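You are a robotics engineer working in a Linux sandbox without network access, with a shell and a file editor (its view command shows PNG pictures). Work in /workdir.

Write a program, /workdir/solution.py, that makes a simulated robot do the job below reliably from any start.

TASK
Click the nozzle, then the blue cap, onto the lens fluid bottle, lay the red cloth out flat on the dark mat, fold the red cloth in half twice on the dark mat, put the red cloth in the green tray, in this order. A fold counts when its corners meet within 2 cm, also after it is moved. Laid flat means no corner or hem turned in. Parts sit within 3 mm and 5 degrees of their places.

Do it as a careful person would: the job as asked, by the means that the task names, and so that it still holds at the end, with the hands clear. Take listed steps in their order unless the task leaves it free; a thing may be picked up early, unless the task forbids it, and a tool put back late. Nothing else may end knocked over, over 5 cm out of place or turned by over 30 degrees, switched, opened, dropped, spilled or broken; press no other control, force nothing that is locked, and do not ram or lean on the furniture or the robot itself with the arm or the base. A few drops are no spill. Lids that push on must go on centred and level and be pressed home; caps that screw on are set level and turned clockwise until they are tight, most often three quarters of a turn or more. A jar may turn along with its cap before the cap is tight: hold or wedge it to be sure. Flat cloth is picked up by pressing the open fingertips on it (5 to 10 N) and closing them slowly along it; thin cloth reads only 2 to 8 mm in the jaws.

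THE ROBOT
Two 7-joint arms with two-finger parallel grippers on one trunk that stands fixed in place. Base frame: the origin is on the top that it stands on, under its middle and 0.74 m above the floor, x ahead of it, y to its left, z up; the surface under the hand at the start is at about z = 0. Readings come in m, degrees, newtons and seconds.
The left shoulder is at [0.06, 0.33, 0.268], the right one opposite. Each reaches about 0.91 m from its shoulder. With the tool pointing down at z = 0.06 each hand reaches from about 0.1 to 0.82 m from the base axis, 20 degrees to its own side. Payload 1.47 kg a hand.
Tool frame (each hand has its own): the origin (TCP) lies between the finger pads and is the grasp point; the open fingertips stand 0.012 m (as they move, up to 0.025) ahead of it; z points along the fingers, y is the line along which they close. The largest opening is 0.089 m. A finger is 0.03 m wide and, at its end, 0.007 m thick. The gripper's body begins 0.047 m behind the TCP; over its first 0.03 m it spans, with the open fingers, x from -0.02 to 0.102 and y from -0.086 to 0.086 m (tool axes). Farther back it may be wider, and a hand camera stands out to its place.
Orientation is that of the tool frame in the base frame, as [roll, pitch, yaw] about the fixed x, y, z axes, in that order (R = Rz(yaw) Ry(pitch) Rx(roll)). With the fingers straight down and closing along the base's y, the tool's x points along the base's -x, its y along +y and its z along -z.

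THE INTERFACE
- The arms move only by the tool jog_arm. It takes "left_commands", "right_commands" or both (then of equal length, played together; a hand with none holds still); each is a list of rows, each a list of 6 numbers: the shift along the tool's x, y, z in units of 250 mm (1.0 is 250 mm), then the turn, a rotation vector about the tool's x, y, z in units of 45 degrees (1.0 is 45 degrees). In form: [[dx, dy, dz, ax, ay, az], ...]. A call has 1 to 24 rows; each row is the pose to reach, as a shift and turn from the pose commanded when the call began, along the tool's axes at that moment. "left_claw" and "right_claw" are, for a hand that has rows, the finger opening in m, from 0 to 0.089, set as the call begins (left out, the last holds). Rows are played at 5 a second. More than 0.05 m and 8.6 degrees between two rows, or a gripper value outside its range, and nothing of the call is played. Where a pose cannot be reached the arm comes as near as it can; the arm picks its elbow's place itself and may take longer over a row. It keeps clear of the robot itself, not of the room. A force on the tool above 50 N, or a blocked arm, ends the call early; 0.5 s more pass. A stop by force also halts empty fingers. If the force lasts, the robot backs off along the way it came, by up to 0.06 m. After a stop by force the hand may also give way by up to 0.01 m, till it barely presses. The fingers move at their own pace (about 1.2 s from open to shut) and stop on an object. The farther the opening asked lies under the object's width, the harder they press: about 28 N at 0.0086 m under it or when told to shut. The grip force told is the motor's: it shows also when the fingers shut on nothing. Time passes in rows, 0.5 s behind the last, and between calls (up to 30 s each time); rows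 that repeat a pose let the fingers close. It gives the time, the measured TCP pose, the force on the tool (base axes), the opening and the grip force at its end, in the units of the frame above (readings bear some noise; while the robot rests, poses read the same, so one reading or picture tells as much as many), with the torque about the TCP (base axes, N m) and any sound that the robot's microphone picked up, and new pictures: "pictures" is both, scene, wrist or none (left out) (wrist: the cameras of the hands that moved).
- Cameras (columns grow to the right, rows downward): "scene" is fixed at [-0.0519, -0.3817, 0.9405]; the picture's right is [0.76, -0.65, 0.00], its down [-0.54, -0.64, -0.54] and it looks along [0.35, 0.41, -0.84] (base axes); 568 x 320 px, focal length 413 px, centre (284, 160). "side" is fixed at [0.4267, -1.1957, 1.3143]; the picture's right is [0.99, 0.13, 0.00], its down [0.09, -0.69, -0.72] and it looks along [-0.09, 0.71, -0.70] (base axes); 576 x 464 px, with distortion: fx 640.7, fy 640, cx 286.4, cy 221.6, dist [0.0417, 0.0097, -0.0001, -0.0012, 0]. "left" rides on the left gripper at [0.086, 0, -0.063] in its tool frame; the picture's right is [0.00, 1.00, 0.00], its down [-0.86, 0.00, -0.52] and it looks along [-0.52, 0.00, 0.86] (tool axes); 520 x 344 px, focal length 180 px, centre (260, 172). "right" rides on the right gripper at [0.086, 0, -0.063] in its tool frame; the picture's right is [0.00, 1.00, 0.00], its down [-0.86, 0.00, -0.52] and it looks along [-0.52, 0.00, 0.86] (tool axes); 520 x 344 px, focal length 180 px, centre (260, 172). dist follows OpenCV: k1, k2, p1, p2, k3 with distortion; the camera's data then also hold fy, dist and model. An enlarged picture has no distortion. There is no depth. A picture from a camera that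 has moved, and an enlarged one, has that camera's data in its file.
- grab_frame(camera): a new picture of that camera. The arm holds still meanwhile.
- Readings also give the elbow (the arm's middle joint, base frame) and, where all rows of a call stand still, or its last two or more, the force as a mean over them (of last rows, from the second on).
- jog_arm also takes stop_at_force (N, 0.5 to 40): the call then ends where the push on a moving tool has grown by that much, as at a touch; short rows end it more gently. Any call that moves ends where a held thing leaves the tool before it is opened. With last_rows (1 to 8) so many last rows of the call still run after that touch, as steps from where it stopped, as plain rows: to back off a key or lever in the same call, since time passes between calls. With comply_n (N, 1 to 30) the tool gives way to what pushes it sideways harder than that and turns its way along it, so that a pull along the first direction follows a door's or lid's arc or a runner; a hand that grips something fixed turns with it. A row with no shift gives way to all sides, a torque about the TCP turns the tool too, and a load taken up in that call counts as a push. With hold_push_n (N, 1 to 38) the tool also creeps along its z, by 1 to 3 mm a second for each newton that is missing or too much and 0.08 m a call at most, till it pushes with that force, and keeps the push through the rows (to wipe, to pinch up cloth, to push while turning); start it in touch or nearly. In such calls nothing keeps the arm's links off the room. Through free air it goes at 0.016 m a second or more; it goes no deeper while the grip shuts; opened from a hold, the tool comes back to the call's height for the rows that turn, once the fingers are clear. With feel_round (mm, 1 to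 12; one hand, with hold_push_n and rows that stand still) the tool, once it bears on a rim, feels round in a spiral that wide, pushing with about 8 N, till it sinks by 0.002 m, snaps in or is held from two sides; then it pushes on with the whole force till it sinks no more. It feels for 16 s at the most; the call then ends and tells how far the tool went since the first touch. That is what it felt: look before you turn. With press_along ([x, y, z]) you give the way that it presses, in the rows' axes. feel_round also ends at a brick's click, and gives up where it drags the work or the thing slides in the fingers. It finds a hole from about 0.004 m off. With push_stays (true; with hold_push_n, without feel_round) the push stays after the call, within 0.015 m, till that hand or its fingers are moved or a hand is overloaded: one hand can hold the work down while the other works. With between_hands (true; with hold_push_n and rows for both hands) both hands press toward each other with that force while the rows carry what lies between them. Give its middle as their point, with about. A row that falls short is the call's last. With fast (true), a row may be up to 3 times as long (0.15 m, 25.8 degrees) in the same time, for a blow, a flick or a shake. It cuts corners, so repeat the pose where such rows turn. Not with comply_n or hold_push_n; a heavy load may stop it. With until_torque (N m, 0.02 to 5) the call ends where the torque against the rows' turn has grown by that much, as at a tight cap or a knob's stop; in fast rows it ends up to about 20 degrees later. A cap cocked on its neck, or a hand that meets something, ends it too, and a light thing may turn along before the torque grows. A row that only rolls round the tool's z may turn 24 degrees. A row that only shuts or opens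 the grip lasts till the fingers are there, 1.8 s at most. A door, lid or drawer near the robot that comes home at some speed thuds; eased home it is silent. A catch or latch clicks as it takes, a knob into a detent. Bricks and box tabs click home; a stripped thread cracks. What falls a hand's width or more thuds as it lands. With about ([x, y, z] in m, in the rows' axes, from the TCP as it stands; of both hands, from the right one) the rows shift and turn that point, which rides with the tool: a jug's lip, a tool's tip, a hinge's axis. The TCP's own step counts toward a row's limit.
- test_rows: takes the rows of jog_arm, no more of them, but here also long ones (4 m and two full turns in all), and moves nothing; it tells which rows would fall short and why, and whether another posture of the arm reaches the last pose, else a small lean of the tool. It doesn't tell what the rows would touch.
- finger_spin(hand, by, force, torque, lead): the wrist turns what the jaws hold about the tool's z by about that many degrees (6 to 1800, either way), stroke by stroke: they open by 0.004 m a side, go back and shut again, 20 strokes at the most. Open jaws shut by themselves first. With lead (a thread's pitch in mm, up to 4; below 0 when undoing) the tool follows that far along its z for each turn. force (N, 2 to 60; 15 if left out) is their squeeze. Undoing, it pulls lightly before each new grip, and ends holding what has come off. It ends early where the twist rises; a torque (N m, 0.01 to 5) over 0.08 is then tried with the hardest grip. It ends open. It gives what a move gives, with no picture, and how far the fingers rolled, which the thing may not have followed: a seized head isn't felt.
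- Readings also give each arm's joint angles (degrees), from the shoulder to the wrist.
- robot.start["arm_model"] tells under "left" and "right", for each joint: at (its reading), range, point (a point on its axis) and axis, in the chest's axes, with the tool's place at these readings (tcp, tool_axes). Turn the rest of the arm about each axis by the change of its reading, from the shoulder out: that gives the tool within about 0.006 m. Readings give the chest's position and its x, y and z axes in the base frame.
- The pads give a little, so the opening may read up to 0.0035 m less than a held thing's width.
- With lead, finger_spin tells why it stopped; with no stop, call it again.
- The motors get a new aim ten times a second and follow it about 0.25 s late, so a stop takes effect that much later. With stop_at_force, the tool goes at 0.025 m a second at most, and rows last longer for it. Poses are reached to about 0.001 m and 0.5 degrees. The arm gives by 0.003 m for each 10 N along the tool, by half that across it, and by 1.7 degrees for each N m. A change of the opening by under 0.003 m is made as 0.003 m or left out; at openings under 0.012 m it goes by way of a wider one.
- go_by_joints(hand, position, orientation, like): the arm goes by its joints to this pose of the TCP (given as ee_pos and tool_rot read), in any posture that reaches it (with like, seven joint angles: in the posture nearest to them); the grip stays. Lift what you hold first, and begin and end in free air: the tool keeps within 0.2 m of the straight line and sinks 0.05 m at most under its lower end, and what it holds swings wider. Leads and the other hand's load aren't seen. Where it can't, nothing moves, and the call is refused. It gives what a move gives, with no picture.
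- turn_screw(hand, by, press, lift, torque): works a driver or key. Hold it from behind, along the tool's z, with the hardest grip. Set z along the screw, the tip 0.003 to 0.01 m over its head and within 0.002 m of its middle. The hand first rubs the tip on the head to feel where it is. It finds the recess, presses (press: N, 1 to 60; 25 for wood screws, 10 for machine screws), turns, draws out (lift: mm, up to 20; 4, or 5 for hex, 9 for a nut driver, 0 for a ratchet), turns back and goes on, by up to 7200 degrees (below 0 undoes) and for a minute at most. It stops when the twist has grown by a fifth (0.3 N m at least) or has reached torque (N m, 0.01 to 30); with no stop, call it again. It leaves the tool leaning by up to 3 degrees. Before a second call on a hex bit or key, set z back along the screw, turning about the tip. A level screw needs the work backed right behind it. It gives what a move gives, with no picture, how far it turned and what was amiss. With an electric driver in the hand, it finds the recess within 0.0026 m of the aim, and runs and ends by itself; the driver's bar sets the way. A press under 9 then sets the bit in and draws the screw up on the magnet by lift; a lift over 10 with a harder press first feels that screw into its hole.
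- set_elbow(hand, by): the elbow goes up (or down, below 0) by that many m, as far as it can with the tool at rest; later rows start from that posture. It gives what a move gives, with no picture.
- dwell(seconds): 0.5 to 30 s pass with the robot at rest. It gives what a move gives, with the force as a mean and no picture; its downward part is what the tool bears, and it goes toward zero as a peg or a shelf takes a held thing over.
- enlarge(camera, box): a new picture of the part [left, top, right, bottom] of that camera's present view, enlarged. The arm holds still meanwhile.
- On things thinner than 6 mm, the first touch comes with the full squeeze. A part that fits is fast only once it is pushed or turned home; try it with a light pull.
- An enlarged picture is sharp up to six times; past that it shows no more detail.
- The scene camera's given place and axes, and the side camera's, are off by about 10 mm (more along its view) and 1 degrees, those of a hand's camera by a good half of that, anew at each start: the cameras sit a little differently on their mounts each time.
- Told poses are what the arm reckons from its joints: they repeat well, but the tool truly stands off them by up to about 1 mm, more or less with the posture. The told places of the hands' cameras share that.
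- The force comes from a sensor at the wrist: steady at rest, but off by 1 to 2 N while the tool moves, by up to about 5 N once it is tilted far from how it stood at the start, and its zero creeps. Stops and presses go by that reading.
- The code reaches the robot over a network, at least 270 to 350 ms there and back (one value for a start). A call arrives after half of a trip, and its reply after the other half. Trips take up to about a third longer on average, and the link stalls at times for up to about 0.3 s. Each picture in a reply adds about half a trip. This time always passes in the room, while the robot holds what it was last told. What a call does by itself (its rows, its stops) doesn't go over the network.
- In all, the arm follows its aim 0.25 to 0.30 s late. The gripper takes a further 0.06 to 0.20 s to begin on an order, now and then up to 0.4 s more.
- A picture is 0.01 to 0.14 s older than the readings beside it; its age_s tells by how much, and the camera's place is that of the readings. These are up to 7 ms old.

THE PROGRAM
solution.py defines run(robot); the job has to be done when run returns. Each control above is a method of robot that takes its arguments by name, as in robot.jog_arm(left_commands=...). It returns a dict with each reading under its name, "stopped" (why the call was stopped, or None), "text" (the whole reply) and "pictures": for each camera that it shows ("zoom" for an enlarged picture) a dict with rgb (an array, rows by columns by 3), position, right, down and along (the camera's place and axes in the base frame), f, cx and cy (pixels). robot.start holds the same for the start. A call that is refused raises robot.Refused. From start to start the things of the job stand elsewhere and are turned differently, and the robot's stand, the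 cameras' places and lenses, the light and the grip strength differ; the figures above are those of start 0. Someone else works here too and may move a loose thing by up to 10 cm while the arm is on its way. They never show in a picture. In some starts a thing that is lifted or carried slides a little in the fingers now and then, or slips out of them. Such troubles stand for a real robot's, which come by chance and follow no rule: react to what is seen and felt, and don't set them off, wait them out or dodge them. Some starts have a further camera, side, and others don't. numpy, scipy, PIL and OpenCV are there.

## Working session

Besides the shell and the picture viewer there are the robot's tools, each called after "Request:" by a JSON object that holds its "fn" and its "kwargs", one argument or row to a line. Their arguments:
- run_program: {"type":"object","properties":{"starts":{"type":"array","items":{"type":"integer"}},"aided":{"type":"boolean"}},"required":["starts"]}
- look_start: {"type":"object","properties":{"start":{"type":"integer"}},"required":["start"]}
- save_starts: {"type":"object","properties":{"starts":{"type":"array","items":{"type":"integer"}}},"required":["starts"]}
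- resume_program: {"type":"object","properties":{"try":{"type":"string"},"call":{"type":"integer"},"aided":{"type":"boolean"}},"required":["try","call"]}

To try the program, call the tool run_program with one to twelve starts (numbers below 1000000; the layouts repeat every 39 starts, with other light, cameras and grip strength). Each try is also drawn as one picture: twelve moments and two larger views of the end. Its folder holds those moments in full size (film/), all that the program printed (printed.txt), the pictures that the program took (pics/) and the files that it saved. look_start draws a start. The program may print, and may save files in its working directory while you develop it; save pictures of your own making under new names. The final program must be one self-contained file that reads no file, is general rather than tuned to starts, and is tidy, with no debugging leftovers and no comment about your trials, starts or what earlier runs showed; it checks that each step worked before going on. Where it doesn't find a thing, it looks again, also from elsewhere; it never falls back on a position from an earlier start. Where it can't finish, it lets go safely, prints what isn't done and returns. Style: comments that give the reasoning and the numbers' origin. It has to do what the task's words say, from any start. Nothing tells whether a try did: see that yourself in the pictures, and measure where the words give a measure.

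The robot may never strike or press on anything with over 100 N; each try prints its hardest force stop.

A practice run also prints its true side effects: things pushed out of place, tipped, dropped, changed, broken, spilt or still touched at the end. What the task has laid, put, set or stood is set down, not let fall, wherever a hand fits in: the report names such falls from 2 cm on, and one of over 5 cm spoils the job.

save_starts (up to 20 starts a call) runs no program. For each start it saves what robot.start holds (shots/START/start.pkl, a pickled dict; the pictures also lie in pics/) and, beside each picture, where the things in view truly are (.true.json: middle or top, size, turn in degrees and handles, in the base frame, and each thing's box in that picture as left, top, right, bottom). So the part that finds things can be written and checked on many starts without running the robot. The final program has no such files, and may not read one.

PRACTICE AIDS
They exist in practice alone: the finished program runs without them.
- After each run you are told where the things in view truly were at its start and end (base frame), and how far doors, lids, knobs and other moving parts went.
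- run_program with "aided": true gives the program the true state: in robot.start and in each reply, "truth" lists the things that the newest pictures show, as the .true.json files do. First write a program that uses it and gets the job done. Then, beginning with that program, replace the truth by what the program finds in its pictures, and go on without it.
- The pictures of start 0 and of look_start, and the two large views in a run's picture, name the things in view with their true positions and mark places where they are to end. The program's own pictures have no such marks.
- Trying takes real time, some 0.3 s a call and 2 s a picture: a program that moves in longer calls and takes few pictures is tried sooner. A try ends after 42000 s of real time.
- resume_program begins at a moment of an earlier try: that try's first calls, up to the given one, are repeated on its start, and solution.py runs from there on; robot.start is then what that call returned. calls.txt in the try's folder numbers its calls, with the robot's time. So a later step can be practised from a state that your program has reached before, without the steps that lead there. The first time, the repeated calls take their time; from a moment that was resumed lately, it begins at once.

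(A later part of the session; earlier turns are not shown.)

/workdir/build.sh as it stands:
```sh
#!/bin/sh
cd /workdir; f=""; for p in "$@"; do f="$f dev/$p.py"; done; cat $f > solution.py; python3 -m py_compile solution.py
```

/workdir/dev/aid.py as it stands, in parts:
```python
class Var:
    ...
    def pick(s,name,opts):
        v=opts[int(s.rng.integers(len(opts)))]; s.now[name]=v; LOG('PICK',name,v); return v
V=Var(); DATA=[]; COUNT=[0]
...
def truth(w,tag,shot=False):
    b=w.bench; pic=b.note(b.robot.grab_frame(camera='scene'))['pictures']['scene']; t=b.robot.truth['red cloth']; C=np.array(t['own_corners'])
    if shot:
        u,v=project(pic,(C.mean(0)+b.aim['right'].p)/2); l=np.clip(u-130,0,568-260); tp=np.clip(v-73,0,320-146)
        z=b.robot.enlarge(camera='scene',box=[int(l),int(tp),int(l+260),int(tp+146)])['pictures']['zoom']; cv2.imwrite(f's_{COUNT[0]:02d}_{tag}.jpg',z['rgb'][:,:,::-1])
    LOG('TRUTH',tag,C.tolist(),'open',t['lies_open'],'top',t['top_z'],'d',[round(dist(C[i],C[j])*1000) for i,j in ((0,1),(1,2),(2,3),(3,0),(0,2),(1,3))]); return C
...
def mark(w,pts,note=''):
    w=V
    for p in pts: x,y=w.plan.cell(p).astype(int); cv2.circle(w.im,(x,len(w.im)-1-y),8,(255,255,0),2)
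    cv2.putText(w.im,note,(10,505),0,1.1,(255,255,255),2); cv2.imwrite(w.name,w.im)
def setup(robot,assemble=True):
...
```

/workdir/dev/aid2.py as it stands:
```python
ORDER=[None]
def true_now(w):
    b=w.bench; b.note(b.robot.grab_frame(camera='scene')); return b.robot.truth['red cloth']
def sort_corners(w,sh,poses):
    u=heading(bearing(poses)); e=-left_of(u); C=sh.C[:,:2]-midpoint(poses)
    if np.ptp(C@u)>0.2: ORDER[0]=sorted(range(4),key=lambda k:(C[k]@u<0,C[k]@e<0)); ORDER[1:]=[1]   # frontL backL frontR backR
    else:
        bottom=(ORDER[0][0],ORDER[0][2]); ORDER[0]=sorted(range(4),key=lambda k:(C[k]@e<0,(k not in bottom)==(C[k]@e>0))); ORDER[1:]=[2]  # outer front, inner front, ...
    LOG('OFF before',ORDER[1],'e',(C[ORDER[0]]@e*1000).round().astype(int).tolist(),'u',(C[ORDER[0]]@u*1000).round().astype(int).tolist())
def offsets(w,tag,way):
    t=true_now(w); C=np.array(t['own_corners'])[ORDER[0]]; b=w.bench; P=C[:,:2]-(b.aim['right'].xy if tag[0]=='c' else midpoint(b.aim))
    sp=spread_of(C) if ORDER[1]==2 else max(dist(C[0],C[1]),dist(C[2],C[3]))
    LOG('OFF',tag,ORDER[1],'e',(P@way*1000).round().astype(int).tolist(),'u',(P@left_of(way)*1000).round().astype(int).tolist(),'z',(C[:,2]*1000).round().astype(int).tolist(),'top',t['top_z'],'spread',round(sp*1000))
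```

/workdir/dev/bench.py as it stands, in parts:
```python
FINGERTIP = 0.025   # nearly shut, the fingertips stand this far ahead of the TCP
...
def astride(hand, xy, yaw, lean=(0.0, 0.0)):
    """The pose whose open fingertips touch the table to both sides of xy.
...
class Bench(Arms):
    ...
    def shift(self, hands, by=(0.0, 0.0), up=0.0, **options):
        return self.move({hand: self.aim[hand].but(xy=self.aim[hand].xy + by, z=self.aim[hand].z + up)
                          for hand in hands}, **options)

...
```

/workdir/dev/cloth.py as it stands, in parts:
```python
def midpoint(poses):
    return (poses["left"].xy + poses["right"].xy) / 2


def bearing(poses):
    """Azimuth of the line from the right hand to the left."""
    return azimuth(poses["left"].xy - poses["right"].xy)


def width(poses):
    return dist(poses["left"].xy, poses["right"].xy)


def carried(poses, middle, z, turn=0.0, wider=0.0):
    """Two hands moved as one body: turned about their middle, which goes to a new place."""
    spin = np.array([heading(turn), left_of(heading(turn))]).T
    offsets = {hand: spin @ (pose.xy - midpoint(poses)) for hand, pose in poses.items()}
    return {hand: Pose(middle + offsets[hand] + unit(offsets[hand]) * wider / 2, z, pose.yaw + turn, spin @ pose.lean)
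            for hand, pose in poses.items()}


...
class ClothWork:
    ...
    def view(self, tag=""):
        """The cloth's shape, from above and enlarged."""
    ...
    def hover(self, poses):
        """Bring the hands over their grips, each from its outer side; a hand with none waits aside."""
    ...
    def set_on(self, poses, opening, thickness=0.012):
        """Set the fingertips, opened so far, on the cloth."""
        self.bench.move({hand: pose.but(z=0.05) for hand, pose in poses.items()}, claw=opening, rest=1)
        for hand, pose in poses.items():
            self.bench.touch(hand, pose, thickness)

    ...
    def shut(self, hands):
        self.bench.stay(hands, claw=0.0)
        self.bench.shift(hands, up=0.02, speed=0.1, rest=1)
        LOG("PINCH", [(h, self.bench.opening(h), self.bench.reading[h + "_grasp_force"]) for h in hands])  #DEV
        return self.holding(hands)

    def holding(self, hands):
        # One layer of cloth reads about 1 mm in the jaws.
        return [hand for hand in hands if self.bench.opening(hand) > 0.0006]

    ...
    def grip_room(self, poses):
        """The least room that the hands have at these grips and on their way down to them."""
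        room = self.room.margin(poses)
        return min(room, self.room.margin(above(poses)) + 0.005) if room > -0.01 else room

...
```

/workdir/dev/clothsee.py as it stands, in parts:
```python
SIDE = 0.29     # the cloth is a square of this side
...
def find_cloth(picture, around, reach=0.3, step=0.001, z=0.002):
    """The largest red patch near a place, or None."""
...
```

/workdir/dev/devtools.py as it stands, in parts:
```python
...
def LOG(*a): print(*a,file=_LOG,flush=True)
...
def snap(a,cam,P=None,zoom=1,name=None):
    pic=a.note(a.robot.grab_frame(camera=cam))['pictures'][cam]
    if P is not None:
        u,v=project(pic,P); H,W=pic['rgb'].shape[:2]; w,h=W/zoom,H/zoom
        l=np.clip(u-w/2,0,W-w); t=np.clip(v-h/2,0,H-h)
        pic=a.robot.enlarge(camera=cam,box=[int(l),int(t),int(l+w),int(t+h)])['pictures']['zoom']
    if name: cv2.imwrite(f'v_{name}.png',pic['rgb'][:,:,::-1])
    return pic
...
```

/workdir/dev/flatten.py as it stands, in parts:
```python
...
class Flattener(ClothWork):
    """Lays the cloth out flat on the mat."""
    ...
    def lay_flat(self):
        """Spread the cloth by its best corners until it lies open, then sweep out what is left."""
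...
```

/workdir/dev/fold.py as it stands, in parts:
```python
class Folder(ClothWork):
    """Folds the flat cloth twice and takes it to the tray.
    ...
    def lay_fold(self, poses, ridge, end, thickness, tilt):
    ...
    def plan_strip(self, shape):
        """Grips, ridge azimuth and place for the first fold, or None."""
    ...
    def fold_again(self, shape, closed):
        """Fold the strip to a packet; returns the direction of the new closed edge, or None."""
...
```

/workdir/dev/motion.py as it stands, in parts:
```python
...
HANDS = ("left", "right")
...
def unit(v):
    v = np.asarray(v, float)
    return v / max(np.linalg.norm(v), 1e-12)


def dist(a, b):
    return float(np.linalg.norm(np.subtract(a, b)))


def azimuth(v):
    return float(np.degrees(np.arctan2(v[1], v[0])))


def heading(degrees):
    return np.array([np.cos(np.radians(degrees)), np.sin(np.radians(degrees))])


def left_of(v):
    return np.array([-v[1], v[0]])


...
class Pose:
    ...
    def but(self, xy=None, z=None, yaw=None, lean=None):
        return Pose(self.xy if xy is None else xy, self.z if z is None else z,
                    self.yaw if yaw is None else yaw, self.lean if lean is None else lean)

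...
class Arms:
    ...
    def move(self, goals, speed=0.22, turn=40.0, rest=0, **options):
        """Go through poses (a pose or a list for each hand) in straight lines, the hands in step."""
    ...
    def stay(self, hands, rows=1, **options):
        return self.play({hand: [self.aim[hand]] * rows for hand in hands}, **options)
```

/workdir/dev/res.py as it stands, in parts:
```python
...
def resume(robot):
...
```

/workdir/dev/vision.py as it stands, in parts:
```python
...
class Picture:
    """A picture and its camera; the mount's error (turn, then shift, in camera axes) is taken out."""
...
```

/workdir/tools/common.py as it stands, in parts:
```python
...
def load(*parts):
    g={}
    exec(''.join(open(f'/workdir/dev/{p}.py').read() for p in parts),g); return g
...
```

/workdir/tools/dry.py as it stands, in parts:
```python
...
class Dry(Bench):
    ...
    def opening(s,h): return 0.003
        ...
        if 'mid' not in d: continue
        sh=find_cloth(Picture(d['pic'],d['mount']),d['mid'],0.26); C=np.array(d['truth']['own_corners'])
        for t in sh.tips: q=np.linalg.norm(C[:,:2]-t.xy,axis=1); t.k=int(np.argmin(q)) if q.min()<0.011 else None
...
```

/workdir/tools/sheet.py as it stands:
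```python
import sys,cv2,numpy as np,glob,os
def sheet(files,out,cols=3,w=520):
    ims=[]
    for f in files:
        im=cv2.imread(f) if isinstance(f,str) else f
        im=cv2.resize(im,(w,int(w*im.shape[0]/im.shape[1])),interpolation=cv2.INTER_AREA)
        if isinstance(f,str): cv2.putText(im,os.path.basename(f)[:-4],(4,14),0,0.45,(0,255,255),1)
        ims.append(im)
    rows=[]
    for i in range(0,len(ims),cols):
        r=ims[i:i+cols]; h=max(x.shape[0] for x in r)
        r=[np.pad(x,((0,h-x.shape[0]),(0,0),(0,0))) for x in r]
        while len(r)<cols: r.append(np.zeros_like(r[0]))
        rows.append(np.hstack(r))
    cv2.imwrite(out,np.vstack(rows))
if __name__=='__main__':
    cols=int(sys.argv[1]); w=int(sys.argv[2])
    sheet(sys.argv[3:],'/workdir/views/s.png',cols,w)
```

```bash
cd /workdir && for s in 5 6 31 24; do echo "== $s"; grep -E '^(LOOK|PAIR|SWEEP|FAULTS|TAUT|EXC|SKEW|PINCH)' runs/037_start$s/log.txt | sed -E "s/call [0-9]+ t [0-9.]+ //; s/ box.*//; s/np.float64//g" | cut -c1-175 | awk '!/^PINCH/ || /0\.0, |0\.01/'| head -42; done
```

```text
== 5
LOOK 1 flat area 0.282 open 0.28 top 0.049 sides [ 84. 237. 127. 213.] miss [ 1. 20. -2. 15.] d [91, 119, 136, 227, 210, 160] [(None, 126), (None, 134), (3, 94), (None, 87), (
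PAIR 3 h 0.17 worth 3.38 over False
TAUT 0.141 ['left', 'right']
LOOK 2 flat area 0.286 open 0.28 top 0.053 sides [161. 227. 161. 227.] miss [82. 41. 20. 22.] d [118, 33, 165, 229, 140, 148] [(None, 143), (3, 103), (0, 62), (None, 113), (No
PAIR 3 0 0.23 worth 1.27 over False
TAUT 0.204 ['left', 'right']
LOOK 3 flat area 0.745 open 0.71 top 0.037 sides [209. 298. 255. 258.] miss [ 7. 19.  9. 23.] d [220, 279, 225, 242, 370, 312] [(3, 178), (None, 94), (0, 32), (None, 155), (1,
PAIR None 2 0.25 worth 2.98 over False
TAUT 0.201 ['left', 'right']
LOOK 4 flat area 0.769 open 0.73 top 0.032 sides [232. 258. 267. 255.] miss [-0. 11.  6.  3.] d [265, 263, 209, 255, 361, 338] [(None, 68), (3, 81), (0, 67), (None, 173), (1, 
PAIR 0 1 0.27 worth 2.08 over False
TAUT 0.207 ['left', 'right']
LOOK 5 flat area 0.798 open 0.76 top 0.028 sides [256. 232. 278. 273.] miss [18. -4.  6. 15.] d [265, 245, 266, 236, 362, 353] [(None, 80), (None, 147), (3, 76), (0, 44), (1, 
PAIR None 1 0.27 worth 2.75 over False
TAUT 0.224 ['left', 'right']
LOOK 6 flat area 0.915 open 0.87 top 0.02 sides [268. 284. 284. 267.] miss [-2.  4. -0.  8.] d [291, 248, 265, 280, 380, 385] [(1, 94), (None, 84), (None, 156), (3, 72), (0, 6
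FAULTS [(29, 0, 0.02), (21, 1, 0.02), (16, 1, 0.5), (18, 1, 0.98), (29, 2, 0.98), (18, 3, 0.02), (16, 3, 0.5), (21, 3, 0.98)]
SWEEP room 0.007 right [0.517  0.1087] [0.5885 0.1137]
LOOK 7 flat area 0.927 open 0.88 top 0.019 sides [270. 285. 290. 266.] miss [-3.  3.  1.  5.] d [293, 252, 268, 280, 383, 389] [(1, 90), (None, 86), (None, 153), (3, 73), (0, 
FAULTS [(26, 0, 0.02), (8, 0, 0.5), (19, 1, 0.02), (11, 1, 0.5), (8, 2, 0.5), (26, 2, 0.98), (11, 3, 0.5), (19, 3, 0.98)]
SWEEP room 0.017 left [0.3326 0.3432] [0.2482 0.3415]
LOOK 8 flat area 0.943 open 0.9 top 0.013 sides [285. 286. 281. 269.] miss [ 0.  2. -1.  4.] d [290, 254, 281, 276, 378, 401] [(1, 96), (None, 85), (3, 78), (0, 65)]
FAULTS [(22, 0, 0.02), (11, 0, 0.5), (11, 2, 0.5), (22, 2, 0.98)]
SWEEP room 0.033 left [0.4097 0.3164] [0.4018 0.3858]
LOOK 9 flat area 0.957 open 0.91 top 0.014 sides [278. 297. 278. 276.] miss [ 2.  8. -0.  8.] d [288, 253, 279, 281, 376, 403] [(1, 98), (None, 89), (3, 78), (0, 71)]
FAULTS [(24, 0, 0.02), (11, 1, 0.02), (13, 1, 0.5), (24, 2, 0.98), (13, 3, 0.5), (11, 3, 0.98)]
SWEEP room 0.017 left [0.3276 0.227 ] [0.2554 0.2234]
LOOK 10 flat area 0.962 open 0.92 top 0.014 sides [291. 285. 288. 270.] miss [ 2.  4. -3.  6.] d [290, 252, 281, 278, 371, 407] [(1, 97), (None, 90), (3, 77), (0, 70)]
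FAULTS [(25, 0, 0.02), (25, 2, 0.98)]
PAIR 1 None 0.26 worth 3.60 over False
TAUT 0.249 ['left', 'right']
LOOK 11 flat area 0.947 open 0.91 top 0.014 sides [283. 290. 267. 287.] miss [11.  2. -2. 12.] d [277, 251, 278, 284, 379, 392] [(1, 100), (None, 99), (3, 80), (0, 76)]
FAULTS [(25, 0, 0.02), (29, 1, 0.02), (14, 1, 0.5), (27, 1, 0.98), (25, 2, 0.98), (27, 3, 0.02), (14, 3, 0.5), (29, 3, 0.98)]
SWEEP room -0.007 right [0.4875 0.3477] [0.5721 0.3468]
SWEEP room 0.003 right [0.4836 0.0945] [0.5795 0.0943]
EXC Failed('the cloth would not lie flat')
== 6
LOOK 1 flat area 0.296 open 0.29 top 0.055 sides [102. 216. 133. 218.] miss [17. 17. -6. 10.] d [66, 131, 154, 216, 196, 166] [(None, 115), (None, 164), (3, 95), (None, 94), (
PAIR 3 h 0.17 worth 3.61 over False
TAUT 0.142 ['left', 'right']
LOOK 2 flat area 0.249 open 0.23 top 0.057 sides [115. 162. 142. 163.] miss [ 6. 14. 25.  4.] d [54, 47, 181, 189, 61, 142] [(3, 83), (None, 160), (None, 113), (None, 111), (N
PAIR 3 h 0.17 worth 2.74 over False
TAUT 0.150 ['left', 'right']
LOOK 3 flat area 0.593 open 0.56 top 0.039 sides [250. 162. 253. 222.] miss [16.  8.  7. -1.] d [191, 164, 199, 217, 285, 257] [(3, 105), (None, 146), (0, 85), (None, 107), (N
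PAIR 3 None 0.3 worth 2.24 over False
TAUT 0.335 ['left', 'right']
LOOK 4 flat area 0.576 open 0.53 top 0.034 sides [249. 303. 249. 303.] miss [139.  18.  40.   6.] d [127, 228, 243, 203, 154, 329] [(None, 92), (3, 167), (None, 140), (None, 1
PAIR None h 0.17 worth 2.10 over False
TAUT 0.156 ['left', 'right']
LOOK 5 flat area 0.813 open 0.77 top 0.023 sides [277. 294. 277. 294.] miss [ 2. 31. 61.  8.] d [251, 183, 233, 284, 320, 344] [(3, 99), (0, 83), (None, 114), (None, 113), (No
PAIR 3 0 0.29 worth 3.51 over False
TAUT 0.268 ['left', 'right']
LOOK 6 flat area 0.949 open 0.9 top 0.019 sides [286. 289. 258. 298.] miss [ 6. 20.  5.  4.] d [270, 256, 260, 278, 387, 365] [(None, 127), (3, 112), (None, 173), (0, 100), (N
FAULTS [(22, 0, 0.98), (36, 1, 0.02), (16, 1, 0.5), (33, 1, 0.98), (22, 2, 0.02), (33, 3, 0.02), (16, 3, 0.5), (36, 3, 0.98)]
SWEEP room 0.015 left [0.3364 0.2262] [0.2479 0.224 ]
LOOK 7 flat area 0.961 open 0.91 top 0.019 sides [296. 290. 259. 293.] miss [ 3. 24.  3.  6.] d [266, 252, 259, 280, 387, 360] [(None, 127), (3, 114), (None, 175), (0, 99), (N
FAULTS [(26, 0, 0.98), (26, 1, 0.02), (11, 1, 0.5), (31, 1, 0.98), (26, 2, 0.02), (31, 3, 0.02), (11, 3, 0.5), (26, 3, 0.98)]
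SWEEP room 0.020 left [0.3172 0.2249] [0.2479 0.2237]
LOOK 8 flat area 0.962 open 0.92 top 0.019 sides [295. 290. 261. 292.] miss [ 3. 23.  4.  7.] d [264, 253, 259, 281, 387, 360] [(None, 131), (3, 112), (0, 100), (None, 135), (
FAULTS [(27, 0, 0.98), (27, 1, 0.02), (9, 1, 0.5), (31, 1, 0.98), (27, 2, 0.02), (31, 3, 0.02), (9, 3, 0.5), (27, 3, 0.98)]
SWEEP room 0.040 right [0.2926 0.0133] [ 0.2994 -0.0601]
LOOK 9 flat area 0.981 open 0.94 top 0.015 sides [293. 295. 270. 289.] miss [ 3. 22. -0.  5.] d [263, 262, 275, 280, 402, 361] [(None, 129), (3, 113), (0, 98), (None, 134), (N
FAULTS [(18, 0, 0.98), (28, 1, 0.02), (18, 1, 0.98), (18, 2, 0.02), (18, 3, 0.02), (28, 3, 0.98)]
SWEEP room 0.022 left [0.2756 0.1881] [0.2716 0.2482]
LOOK 10 flat area 0.983 open 0.94 top 0.014 sides [291. 296. 271. 290.] miss [ 2. 23. -1.  5.] d [263, 266, 271, 285, 402, 365] [(2, 92), (None, 136), (3, 112), (0, 99), (None
FAULTS [(17, 0, 0.98), (27, 1, 0.02), (15, 1, 0.98), (17, 2, 0.02), (15, 3, 0.02), (27, 3, 0.98)]
SWEEP room 0.005 right [ 0.3222 -0.0278] [ 0.2421 -0.03  ]
LOOK 11 flat area 0.998 open 0.95 top 0.011 sides [285. 295. 285. 291.] miss [ 1. 21.  0.  6.] d [262, 266, 284, 283, 404, 369] [(3, 106), (0, 96), (None, 129), (None, 128), (
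FAULTS [(16, 0, 0.98), (27, 1, 0.02), (16, 2, 0.02), (27, 3, 0.98)]
PAIR 3 0 0.28 worth 3.69 over True
TAUT 0.274 ['left', 'right']
EXC Failed('the cloth would not lie flat')
== 31
LOOK 1 flat area 0.277 open 0.27 top 0.049 sides [104. 240.  93. 233.] miss [12. 14. -0. 10.] d [68, 161, 171, 153, 228, 113] [(None, 107), (None, 109), (3, 139), (None, 86), 
PAIR None 2 0.24 worth 2.59 over False
TAUT 0.202 ['left', 'right']
LOOK 2 flat area 0.266 open 0.26 top 0.045 sides [142. 276. 142. 276.] miss [36. 45. 12. 97.] d [102, 218, 153, 126, 279, 81] [(None, 108), (None, 120), (0, 45), (None, 127), 
PAIR 2 h 0.17 worth 3.18 over False
TAUT 0.165 ['left', 'right']
LOOK 3 flat area 0.628 open 0.6 top 0.031 sides [222. 257. 221. 223.] miss [ 1. 16.  3.  1.] d [226, 229, 174, 232, 343, 258] [(None, 90), (0, 85), (None, 86), (2, 71)]
PAIR 0 None 0.24 worth 2.43 over False
TAUT 0.231 ['left', 'right']
LOOK 4 flat area 0.943 open 0.9 top 0.02 sides [272. 272. 294. 299.] miss [24. -2. 15. 15.] d [244, 271, 252, 270, 407, 322] [(2, 69), (3, 121), (0, 81), (None, 96)]
FAULTS [(74, 0, 0.02), (29, 0, 0.98), (45, 1, 0.02), (89, 1, 0.98), (29, 2, 0.02), (74, 2, 0.98), (89, 3, 0.02), (45, 3, 0.98)]
SWEEP room 0.013 left [0.5134 0.2054] [0.4941 0.3174]
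LOOK 5 flat area 0.960 open 0.92 top 0.016 sides [279. 275. 288. 304.] miss [21. -1. 14. 11.] d [248, 271, 269, 275, 410, 337] [(2, 79), (3, 97), (None, 138), (0, 81), (None, 
FAULTS [(18, 0, 0.02), (26, 0, 0.98), (49, 1, 0.02), (56, 1, 0.98), (26, 2, 0.02), (18, 2, 0.98), (56, 3, 0.02), (49, 3, 0.98)]
SWEEP room -0.019 left [0.3594 0.0379] [0.2538 0.033 ]
SWEEP room 0.001 right [0.4296 0.2996] [0.5352 0.3138]
LOOK 6 flat area 0.962 open 0.92 top 0.02 sides [284. 273. 291. 295.] miss [14. -1. 17. 11.] d [251, 277, 273, 278, 410, 351] [(2, 87), (3, 93), (0, 88), (None, 145), (None, 1
FAULTS [(59, 0, 0.02), (32, 0, 0.98), (19, 1, 0.02), (27, 1, 0.98), (32, 2, 0.02), (59, 2, 0.98), (27, 3, 0.02), (19, 3, 0.98)]
SWEEP room 0.017 right [0.5418 0.1253] [0.5534 0.0232]
LOOK 7 flat area 0.971 open 0.93 top 0.019 sides [283. 274. 295. 298.] miss [17. -2. 15. 10.] d [252, 279, 279, 274, 414, 348] [(2, 97), (None, 164), (3, 95), (0, 89), (None, 
FAULTS [(56, 0, 0.02), (29, 0, 0.98), (26, 1, 0.02), (23, 1, 0.98), (29, 2, 0.02), (56, 2, 0.98), (23, 3, 0.02), (26, 3, 0.98)]
SWEEP room 0.003 right [0.4793 0.3008] [0.558  0.3074]
LOOK 8 flat area 0.971 open 0.93 top 0.015 sides [285. 278. 297. 287.] miss [16. -1. 12.  6.] d [272, 282, 277, 273, 414, 365] [(2, 91), (None, 163), (3, 97), (None, 162), (0,
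FAULTS [(53, 0, 0.02), (19, 0, 0.98), (14, 1, 0.02), (10, 1, 0.98), (19, 2, 0.02), (53, 2, 0.98), (10, 3, 0.02), (14, 3, 0.98)]
SWEEP room 0.006 right [0.5144 0.3066] [0.58   0.3101]
LOOK 9 flat area 0.978 open 0.93 top 0.014 sides [288. 279. 294. 289.] miss [17. -0. 11.  4.] d [272, 282, 278, 277, 416, 367] [(2, 82), (None, 166), (3, 96), (0, 87), (1, 115
FAULTS [(52, 0, 0.02), (19, 0, 0.98), (11, 1, 0.02), (19, 2, 0.02), (52, 2, 0.98), (11, 3, 0.98)]
PAIR 3 0 0.28 worth 3.59 over True
TAUT 0.256 ['left', 'right']
LOOK 10 flat area 0.830 open 0.79 top 0.023 sides [240. 295. 235. 296.] miss [ 8.  7.  2. 11.] d [190, 285, 194, 268, 356, 316] [(None, 106), (None, 96), (2, 88), (1, 82)]
FAULTS [(34, 0, 0.02), (61, 1, 0.02), (49, 1, 0.5), (62, 1, 0.98), (34, 2, 0.98), (62, 3, 0.02), (49, 3, 0.5), (61, 3, 0.98)]
SWEEP room 0.026 right [0.5152 0.0921] [0.5134 0.0173]
LOOK 11 flat area 0.838 open 0.8 top 0.015 sides [242. 295. 236. 292.] miss [ 7.  7.  2. -0.] d [200, 285, 189, 276, 370, 310] [(0, 136), (None, 109), (None, 97), (2, 88), (1,
FAULTS [(58, 1, 0.02), (47, 1, 0.5), (50, 1, 0.98), (50, 3, 0.02), (47, 3, 0.5), (58, 3, 0.98)]
SWEEP room -0.022 right [0.4435 0.3062] [0.5968 0.2932]
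SWEEP room -0.027 right [0.3889 0.3108] [0.2356 0.3238]
SWEEP room -0.039 left [0.3781 0.0526] [0.2279 0.0636]
SWEEP room -0.020 right [0.4508 0.1764] [0.5957 0.165 ]
SWEEP room -0.024 left [0.3766 0.1823] [0.2317 0.1937]
PAIR 2 1 0.29 worth 4.01 over False
TAUT 0.267 ['left', 'right']
EXC Failed('the cloth would not lie flat')
== 24
EXC Failed('the nozzle is nowhere in sight')
```

```bash
cd /workdir && cat dev/res.py
grep -nE '^(LOOK|FOLD|STAGE)' runs/037_start15/log.txt | cut -c1-90; grep -A22 '^FOLD2' runs/037_start15/log.txt | sed -E 's/ J\[[^]]*\]//g; s/real[0-9]+ //; s/jog_arm //' | cut -c1-230
```

```text
import glob,os
def resume(robot):
    t=robot.start['time']; run=None
    for d in sorted(glob.glob('/workdir/runs/'+RESUME+'*')):
        if os.path.exists(d+'/calib.pkl') and any(abs(float(l.split()[1])-t)<5 and int(l.split()[0])==CALLS.get(d.split('start')[-1]) for l in open(d+'/calls.txt') if l[0].isdigit()): run=d
    b=Bench(Spy(robot)); b.mounts,mid,yaw,size=pickle.load(open(run+'/calib.pkl','rb')); r=b.room; r.mat=Rectangle(mid,yaw,size)
    b.note(b.robot.grab_frame(camera='scene')); T=b.robot.truth
    s=int(run.split('start')[-1])%39
    for f in glob.glob(f'/workdir/shots/{s}/pics/*.true.json'):
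        for q in json.load(open(f))['things']: T.setdefault(q['name'],q)
    r.tray=Rectangle(T['green tray']['centre'][:2],T['green tray']['yaw'],(0.222,0.222)); r.things['bottle']=np.array(T['lens fluid bottle']['centre'][:2]); r.things['cloth']=np.array(T['red cloth']['centre'][:2])
    b.parking['left']=Pose((0.26,max(0.48,mid[1]+0.36)),0.28,10); V.rng=np.random.default_rng(time.time_ns()%10**9); LOG('RESUMED',run); return b
def own(w,tag,hands=HANDS,zoom=True):
    b=w.bench
    for h in hands:
        pic=b.picture(h)
        DATA.append(dict(tag=tag,n=COUNT[0],pic=pic.data,mount=b.mounts[h],truth=b.robot.truth['red cloth'],hand=h,aim={k:(p.p,p.yaw,p.lean) for k,p in b.aim.items()}))
        im=b.robot.enlarge(camera=h,box=[160,170,360,302])['pictures']['zoom']['rgb'] if zoom else pic.rgb
        SHOT[0]+=1; cv2.imwrite(f'o_{SHOT[0]:02d}{tag}_{h[0]}.jpg',im[:,:,::-1])
SHOT=[0]
145:STAGE assembled 233.6
149:LOOK 1 flat call 171 t 237.6 area 0.327 open 0.31 top 0.052 sides [236. 192. 236. 192.
173:LOOK 2 flat call 193 t 295.0 area 0.698 open 0.67 top 0.039 sides [219. 237. 285. 226.
196:LOOK 3 flat call 214 t 347.6 area 0.989 open 0.95 top 0.011 sides [276. 302. 288. 287.
211:LOOK 4 flat call 228 t 379.8 area 1.005 open 0.96 top 0.011 sides [293. 292. 293. 285.
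214:STAGE flat 4
215:FOLD1 125 [0.4747 0.201 ] 86
240:LOOK 5 strip call 252 t 429.9 area 0.522 open 0.51 top 0.012 sides [149. 297. 148. 292
241:STAGE fold1
244:FOLD2 room 0.008 lean [array([-6., -5.]), array([2., 1.])] ridge 36 width 0.149
276:LOOK 6 packet call 282 t 492.5 area 0.273 open 0.27 top 0.021 sides [152. 162. 147. 14
277:STAGE fold2 spread 31
305:LOOK 7 tray call 308 t 539.1 area 0.242 open 0.24 top 0.032 sides [150. 146. 151. 123.
306:STAGE So True spread 80
FOLD2 room 0.008 lean [array([-6., -5.]), array([2., 1.])] ridge 36 width 0.149
OFF before 2 e [145, 144, -151, -146] u [-68, -71, -68, -59]
PICK grip2 (0.074, 0.043)
  #253 go_by_joints t433.2 {'hand': 'left'} | l n0 [0.4846, 0.2026, 0.2002] F[-0.2, -0.3, 0.0] w0.0887 g0.0 
  #254 go_by_joints t437.6 {'hand': 'right'} | r n0 [0.3359, 0.096, 0.2001] F[0.2, 0.1, -0.8] w0.0887 g0.1 
  #255 t439.6 {'left_claw': 0.074, 'right_claw': 0.074} | l n5 [0.4595, 0.1842, 0.0498] F[0.1, -0.2, -0.1] w0.074 g0.0 | r n5 [0.3606, 0.112, 0.0493] F[0.1, 0.4, -0.5] w0.0736 g0.0 
  #256 t442.0 {'stop_at_force': 3} | l n9 [0.4596, 0.1841, 0.0207] F[-0.1, -0.3, 1.2] w0.074 g0.6 stopped in row 8 (left hand): the force on the tool changed by as much as was asked; the commanded pose now lies on the row's line, 
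  #257 t444.5 {'stop_at_force': 3} | r n9 [0.3609, 0.1118, 0.0199] F[0.2, 0.4, 0.5] w0.074 g0.3 stopped in row 8 (right hand): the force on the tool changed by as much as was asked; the commanded pose now lies on the row's line, a
  #258 t446.0 {'hold_push_n': 7.0} | l n3 [0.4605, 0.1835, 0.0202] F[-0.8, 0.6, 7.7] w0.0748 g2.6 | r n3 [0.3612, 0.1128, 0.0193] F[-0.3, -0.9, 7.6] w0.0748 g2.9 
  #259 t447.8 {'hold_push_n': 7.0, 'left_claw': 0.06325, 'right_claw': 0.06325} | l n2 [0.4612, 0.1848, 0.0227] F[-0.7, 0.6, 10.9] w0.0644 g3.3 | r n2 [0.3623, 0.1141, 0.0218] F[-0.1, -0.6, 10.8] w0.0648 g3.0 
  #260 t449.8 {'hold_push_n': 7.0, 'left_claw': 0.0525, 'right_claw': 0.0525} | l n2 [0.4606, 0.1845, 0.0252] F[0.0, 0.6, 12.2] w0.0512 g3.5 | r n2 [0.3616, 0.1137, 0.0244] F[1.9, 0.0, 9.9] w0.0536 g2.3 
  #261 t451.1 {'hold_push_n': 7.0, 'left_claw': 0.041749999999999995, 'right_claw': 0.041749999999999995} | l n2 [0.46, 0.1844, 0.0266] F[1.3, -1.2, 8.8] w0.042 g1.1 | r n2 [0.3597, 0.1136, 0.026] F[0.8, 0.2, 9.7] w0.0408 g2.0 
  #262 t452.4 {'hold_push_n': 7.0, 'left_claw': 0.031, 'right_claw': 0.031} | l n2 [0.4594, 0.1853, 0.0278] F[1.0, 0.7, 8.2] w0.0299 g0.7 | r n2 [0.3606, 0.112, 0.0268] F[1.0, -0.3, 8.6] w0.0316 g1.9 
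  #263 t453.8 {} | l n2 [0.4561, 0.1862, 0.0279] F[0.3, 0.1, 0.6] w0.0299 g0.2 | r n2 [0.3587, 0.1106, 0.0269] F[0.6, 0.6, 1.7] w0.0308 g0.7 
  #264 t459.6 {'left_claw': 0.0, 'right_claw': 0.0} | l n1 [0.456, 0.1859, 0.0281] F[-0.2, -0.2, 0.2] w0.0027 g27.6 | r n1 [0.3585, 0.1104, 0.0268] F[-0.3, 0.4, 1.5] w0.0032 g12.4 
  #265 t461.1 {} | l n3 [0.456, 0.186, 0.0484] F[0.1, 0.1, -0.3] w0.0027 g27.7 | r n3 [0.3584, 0.1099, 0.0461] F[0.4, 0.4, -0.5] w0.0032 g12.5 
PINCH [('left', 0.0027, 27.7), ('right', 0.0032, 12.5)]
  #266 t462.8 {} | l n4 [0.4602, 0.1842, 0.0852] F[0.0, -0.1, -0.3] w0.0027 g28.1 | r n4 [0.3607, 0.1133, 0.0862] F[0.2, 0.4, -0.7] w0.0032 g12.6 
OFF tent 2 e [99, 92, -86, -85] u [-64, -69, -73, -64] z [1, 2, 2, 1] top 0.09 spread 185
  #268 t469.1 {} | l n24 [0.198, 0.2322, 0.1893] F[0.4, 0.0, 0.0] w0.0027 g28.2 | r n24 [0.1045, 0.1548, 0.1904] F[0.4, 0.5, -0.8] w0.0032 g12.3 
  #269 t470.2 {} | l n1 [0.1981, 0.2321, 0.1894] F[0.3, -0.1, 0.0] w0.0027 g28.2 | r n1 [0.1046, 0.1547, 0.1904] F[0.3, 0.7, -0.7] w0.0032 g12.6 
OFF hung 2 e [7, 13, -18, -16] u [-62, -70, -72, -62] z [33, 51, 49, 49] top 0.194 spread 32
  #271 t475.6 {} | l n15 [0.3417, 0.0621, 0.0365] F[-0.2, 0.3, 0.2] w0.0027 g27.5 | r n15 [0.2479, -0.0169, 0.0383] F[-0.1, 0.9, -0.9] w0.0032 g12.2 
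```

```bash
cd /workdir && cat > dev/r14.py <<'E'
RESUME='037_start15'; CALLS={'15':252}
def shot(w,tag,hands=('right',),box=(190,195,330,287)):
    b=w.bench
    for h in hands:
        im=b.robot.enlarge(camera=h,box=list(box))['pictures']['zoom']['rgb']
        SHOT[0]+=1; cv2.imwrite(f'o_{SHOT[0]:02d}{tag}_{h[0]}.jpg',im[:,:,::-1])
def run(robot):
    b=resume(robot); fo=Folder(b); sh=fo.view('strip'); closed=heading(35)
    def gather(poses,opening,draw,push=7.0,thickness=0.012):
        fo.hover(poses); fo.set_on(poses,opening,thickness); b.stay(poses,3,hold_push_n=push); shot(fo,'set',box=(150,170,370,315))
        for g in np.linspace(opening,opening-draw,5)[1:]:
            b.move({h:p.but(z=b.aim[h].z) for h,p in poses.items()},rest=1,hold_push_n=push,claw=g); shot(fo,'g%.0f'%(g*1000),box=(150,170,370,315))
        b.shift(poses,up=0.006,speed=0.05,rest=1)
        b.stay(poses,2,claw=0.018); shot(fo,'g18')
        b.stay(poses,2,claw=0.012); shot(fo,'g12')
        fo.shut(poses); shot(fo,'shut',HANDS); shot(fo,'shutw',box=(100,130,420,342))
    fo.gather=gather; V.pick=lambda n,o:{'tilt':25,'grip2':(0.074,0.043)}[n]
    old=offsets
    def off(w,tag,way):
        old(w,tag,way)
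        if tag in ('tent','hung','laid'):
            shot(fo,tag,box=(100,130,420,342)); t=b.robot.truth['red cloth']
            for cam in ('scene','side'):
                if cam in robot.start['pictures']: cv2.imwrite(f'o_{SHOT[0]:02d}{tag}_{cam}.jpg',snap(b,cam,np.array(t['centre']),3.5)['rgb'][:,:,::-1])
    globals()['offsets']=off
    fo.fold_again(sh,closed); fo.view('packet')
E
./build.sh motion vision space clothsee things bench assemble cloth flatten fold devtools aid aid2 aid3 res r14; echo ok
```

```text
ok
```

Request:
{"fn": "resume_program", "kwargs": {
  "try": "037_start15",
  "call": 252,
  "aided": true
}}

```text
start 15: the program crashed; ended at 423 s after 0 calls; force stops 0; side effects: none; picture: runs/038_start15/film.png
truly, at the start (base frame, m): lens fluid bottle middle [0.134, -0.22, 0.037], turned 87.0 degrees; white dropper nozzle middle [0.225, -0.201, 0.014], turned -90.0 degrees; blue dropper cap middle [0.09, -0.108, 0.01], turned 108.0 degrees; red cloth middle [0.253, -0.349, 0.016], its own corners [[0.167, -0.285, 0.01], [0.219, -0.331, 0.001], [0.233, -0.477, 0.001], [0.378, -0.342, 0.001]], 31% lying open; dark mat top [0.355, 0.13, 0.0], turned 90.0 degrees; cloth tray top [0.478, -0.17, 0.004], turned -106.0 degrees; green tray middle [0.478, -0.17, 0.011], turned -106.0 degrees; pegged wooden platter middle [0.255, -0.67, 0.019], turned -90.0 degrees
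truly, at the end (base frame, m): lens fluid bottle middle [0.137, -0.223, 0.037], turned 89.0 degrees; white dropper nozzle middle [0.137, -0.223, 0.08], turned -59.0 degrees; blue dropper cap middle [0.137, -0.223, 0.088], turned 93.0 degrees; red cloth middle [0.417, 0.15, 0.003], its own corners [[0.253, 0.213, 0.001], [0.423, -0.012, 0.023], [0.46, 0.014, 0.001], [0.337, 0.284, 0.007]], 62% lying open; dark mat top [0.355, 0.13, 0.0], turned 90.0 degrees; cloth tray top [0.478, -0.17, 0.004], turned -106.0 degrees; green tray middle [0.478, -0.17, 0.011], turned -106.0 degrees
Traceback (most recent call last):
  File "solution.py", line 2054, in run
    b=resume(robot); fo=Folder(b); sh=fo.view('strip'); closed=heading(35)
  File "solution.py", line 2032, in resume
    b=Bench(Spy(robot)); b.mounts,mid,yaw,size=pickle.load(open(run+'/calib.pkl','rb')); r=b.room; r.mat=Rectangle(mid,yaw,size)
                                                                ~~~^~~~~~~~~~~~~
TypeError: unsupported operand type(s) for +: 'NoneType' and 'str'
```

```bash
cd /workdir; ls runs/029*/ runs/030*/ | grep -E '^o_|^s_|runs' | tr '\n' ' '; python3 tools/sheet.py 3 520 $(ls runs/030*/o_*_r.jpg | head -9)
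```

```text
runs/029_start157/: o_01tent_l.jpg o_02tent_r.jpg o_03shut_l.jpg o_04shut_r.jpg o_05lift_l.jpg o_06lift_r.jpg o_07laid_l.jpg o_08laid_r.jpg s_01_hung.jpg runs/030_start157/: o_01tent_l.jpg o_02tent_r.jpg o_03shut_l.jpg o_04shut_r.jpg o_05lift_l.jpg o_06lift_r.jpg o_07laid_l.jpg o_08laid_r.jpg s_01_hung.jpg 
```

View /workdir/views/s.png

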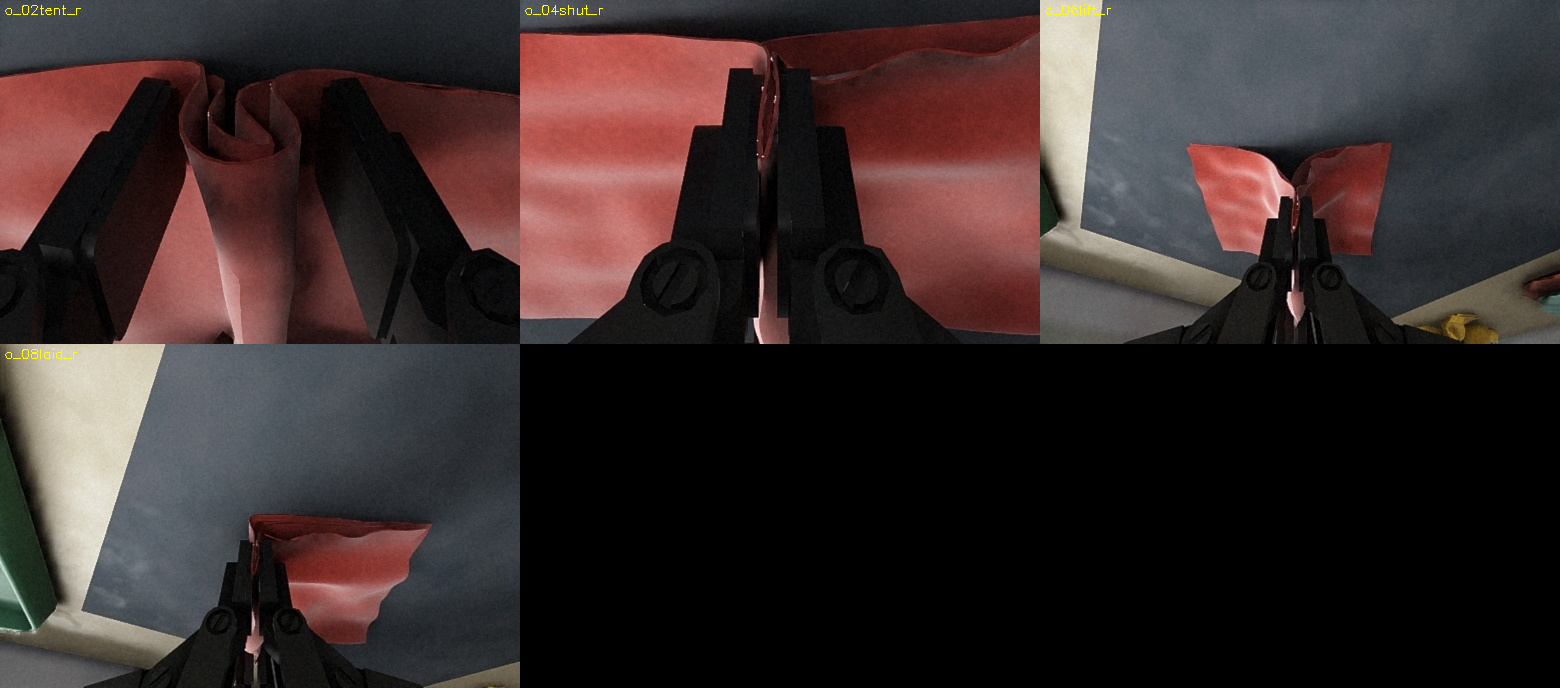

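```bash
cd /workdir
cat > dev/r15.py <<'E'
SHOT=[0]
def shot(w,tag,hands=('right',),box=(185,185,335,284)):
    for h in hands:
        im=w.bench.robot.enlarge(camera=h,box=list(box))['pictures']['zoom']['rgb']
        SHOT[0]+=1; cv2.imwrite(f'o_{SHOT[0]:02d}{tag}_{h[0]}.jpg',im[:,:,::-1])
def close_under(b,poses,gaps,push):
    for g in gaps: b.move({h:p.but(z=b.aim[h].z) for h,p in poses.items()},rest=1,hold_push_n=push,claw=float(g))
def xpinch(fo,poses,kind,tag):
    b=fo.bench; seed,op,push,stop,lift=KINDS[kind]
    if seed:
        fo.set_on(poses,0.026); b.stay(poses,2,hold_push_n=6); close_under(b,poses,[0.026-seed],6)
        if len(poses)==1: shot(fo,tag+'seed')
    fo.set_on(poses,op); b.stay(poses,3,hold_push_n=push)
    close_under(b,poses,np.linspace(op,stop,int(np.ceil((op-stop)/0.012))+1)[1:],push)
    if len(poses)==1: shot(fo,tag+'drawn')
    if lift: b.move({h:p.but(z=b.aim[h].z+lift+0.006) for h,p in poses.items()},speed=0.05,rest=1)
    else: close_under(b,poses,[0.0055],push)
    t=b.reading['time']; held=fo.shut(poses); shot(fo,tag+'shut',poses); return held,b.reading['time']-t
KINDS={'a':(0,.024,7,.014,0),'b':(0,.031,7,.016,0),'A':(0,.024,18,.014,0),'B':(0,.032,14,.016,0),'M':(0,.046,12,.018,0),
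       'S':(.008,.052,10,.018,0),'T':(.008,.062,10,.036,.005),'U':(0,.062,10,.038,.005)}
def run(robot):
    out=[]
    try:
        b=setup(robot,False); fl=Flattener(b); fo=Folder(b)
        try: sh=fl.lay_flat()
        except Failed:
            sh=fl.view('flat'); out.append('rough')
            if sh.area<0.85*SIDE**2: print(*out); return
        plan=fo.plan_strip(sh)
        if plan is None: print('noplan'); return
        poses,ridge,end=plan; LOG('FOLD1',ridge,end,round(bearing(poses))); sort_corners(fo,sh,poses); mark(fo,[p.xy for p in poses.values()],'fold1')
        fo.hover(poses); kind=V.pick('k1',('a','b')); held,_=xpinch(fo,poses,kind,'f1'+kind); out.append(kind+str(len(held)))
        if len(held)<2:
            held,_=xpinch(fo,{h:p for h,p in poses.items() if h not in held},'S','f1S')
            if len(fo.holding(HANDS))<2: print(*out,'empty'); return
        offsets(fo,'low',heading(bearing(poses)-90))
        up=carried(poses,midpoint(poses),0.10); b.move(up,speed=0.1,rest=1)
        b.move(carried(up,midpoint(up),0.10,wider=0.02),speed=0.012,stop_at_force=2); up=carried(up,midpoint(up),0.10,wider=width(b.aim)-width(up)-0.003); LOG('STRETCH %.3f -> %.3f'%(width(poses),width(up)))
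        closed=fo.lay_fold(up,ridge,end,0.006,0); sh=fo.view('strip'); order=ORDER[0]
        kinds=list(V.rng.permutation(list('aABMSTU'))); first=True
        for k,kind in zip((10,4,16,7,13,10,5),kinds):
            C=np.array(true_now(fo)['own_corners'])[order,:2]; along=unit(C[1]-C[3]); across=-left_of(along)
            top=C[3]+(C[1]-C[3])*k/20; bot=C[2]+(C[0]-C[2])*k/20; xy=top+across*(0.015+max(0,(bot-top)@across))
            pose=astride('right',xy,azimuth(across)+180)
            if fo.grip_room({'right':pose})<0: LOG('skip',k); continue
            if first: fo.hover({'right':pose}); first=False
            else: b.move({'right':pose.but(z=0.07)})
            held,t=xpinch(fo,{'right':pose},kind,'%s%d'%(kind,k)); w=b.opening('right'); g=b.reading['right_grasp_force']
            D=(np.array(true_now(fo)['own_corners'])[order,:2]-C)@along*1000
            LOG('TEST',kind,'k',k,'phase %.0f inset %.0f'%((bot-top)@along*1000,(bot-top)@across*1000),'len %.0f %.0f'%(dist(C[0],C[2])*1000,dist(C[1],C[3])*1000),'w',w,'g',g,'t %.1f'%t,'bottom %.0f %.0f top %.0f %.0f'%(-D[0],D[2],-D[1],D[3]))
            b.move({'right':pose.but(z=FINGERTIP+0.005)},speed=0.1); b.stay(['right'],2,hold_push_n=6)
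            close_under(b,{'right':pose},[KINDS[kind][1]+0.004],6); b.move({'right':pose.but(z=0.07)})
        fo.view('strip')
    except (Failed,robot.Refused) as e: LOG('EXC',repr(e)[:300]); out.append('EXC')
    except Exception: LOG('EXC',traceback.format_exc()); out.append('BUG')
    print(*out)
ROUNDS=6
E
./build.sh motion vision space clothsee things bench assemble cloth flatten fold devtools aid aid2 aid3 r15; cat > /tmp/t.py <<'E'
import sys; sys.argv=['x']
exec(open('/workdir/tools/dry.py').read().split("if __name__")[0])
D=pickle.load(open('/workdir/runs/037_start15/data.pkl','rb'))
sh={d['tag']:(find_cloth(Picture(d['pic'],d['mount']),d['mid'],0.26),d['truth']) for d in D if 'mid' in d}
b=Dry(15); g['setup']=lambda r,a:b; g['shot']=lambda *a,**k:None; Flattener.lay_flat=lambda s:sh['flat'][0]; Folder.view=lambda s,t:sh['strip'][0]
g['true_now']=lambda w:sh['strip'][1]; C=np.array(sh['strip'][1]['own_corners']); o=np.argsort(-C[:,1]); g['ORDER'][0]=list(o)
class R: Refused=KeyError
g['run'](R); print('\n'.join(out))
E
python3 /tmp/t.py
```

```text
b2
FOLD1 125 [0.4744 0.2016] 86
PICK k1 b
PINCH [('left', 0.003, 0.0), ('right', 0.003, 0.0)]
STRETCH 0.258 -> 0.275
PINCH [('right', 0.003, 0.0)]
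TEST B k 10 phase -3 inset 6 len 292 295 w 0.003 g 0.0 t 0.0 bottom -0 0 top -0 0
skip 4
PINCH [('right', 0.003, 0.0)]
TEST M k 16 phase -3 inset 8 len 292 295 w 0.003 g 0.0 t 0.0 bottom -0 0 top -0 0
PINCH [('right', 0.003, 0.0)]
TEST U k 7 phase -2 inset 5 len 292 295 w 0.003 g 0.0 t 0.0 bottom -0 0 top -0 0
PINCH [('right', 0.003, 0.0)]
TEST T k 13 phase -3 inset 7 len 292 295 w 0.003 g 0.0 t 0.0 bottom -0 0 top -0 0
PINCH [('right', 0.003, 0.0)]
TEST a k 10 phase -3 inset 6 len 292 295 w 0.003 g 0.0 t 0.0 bottom -0 0 top -0 0
PINCH [('right', 0.003, 0.0)]
TEST A k 5 phase -2 inset 5 len 292 295 w 0.003 g 0.0 t 0.0 bottom -0 0 top -0 0
```

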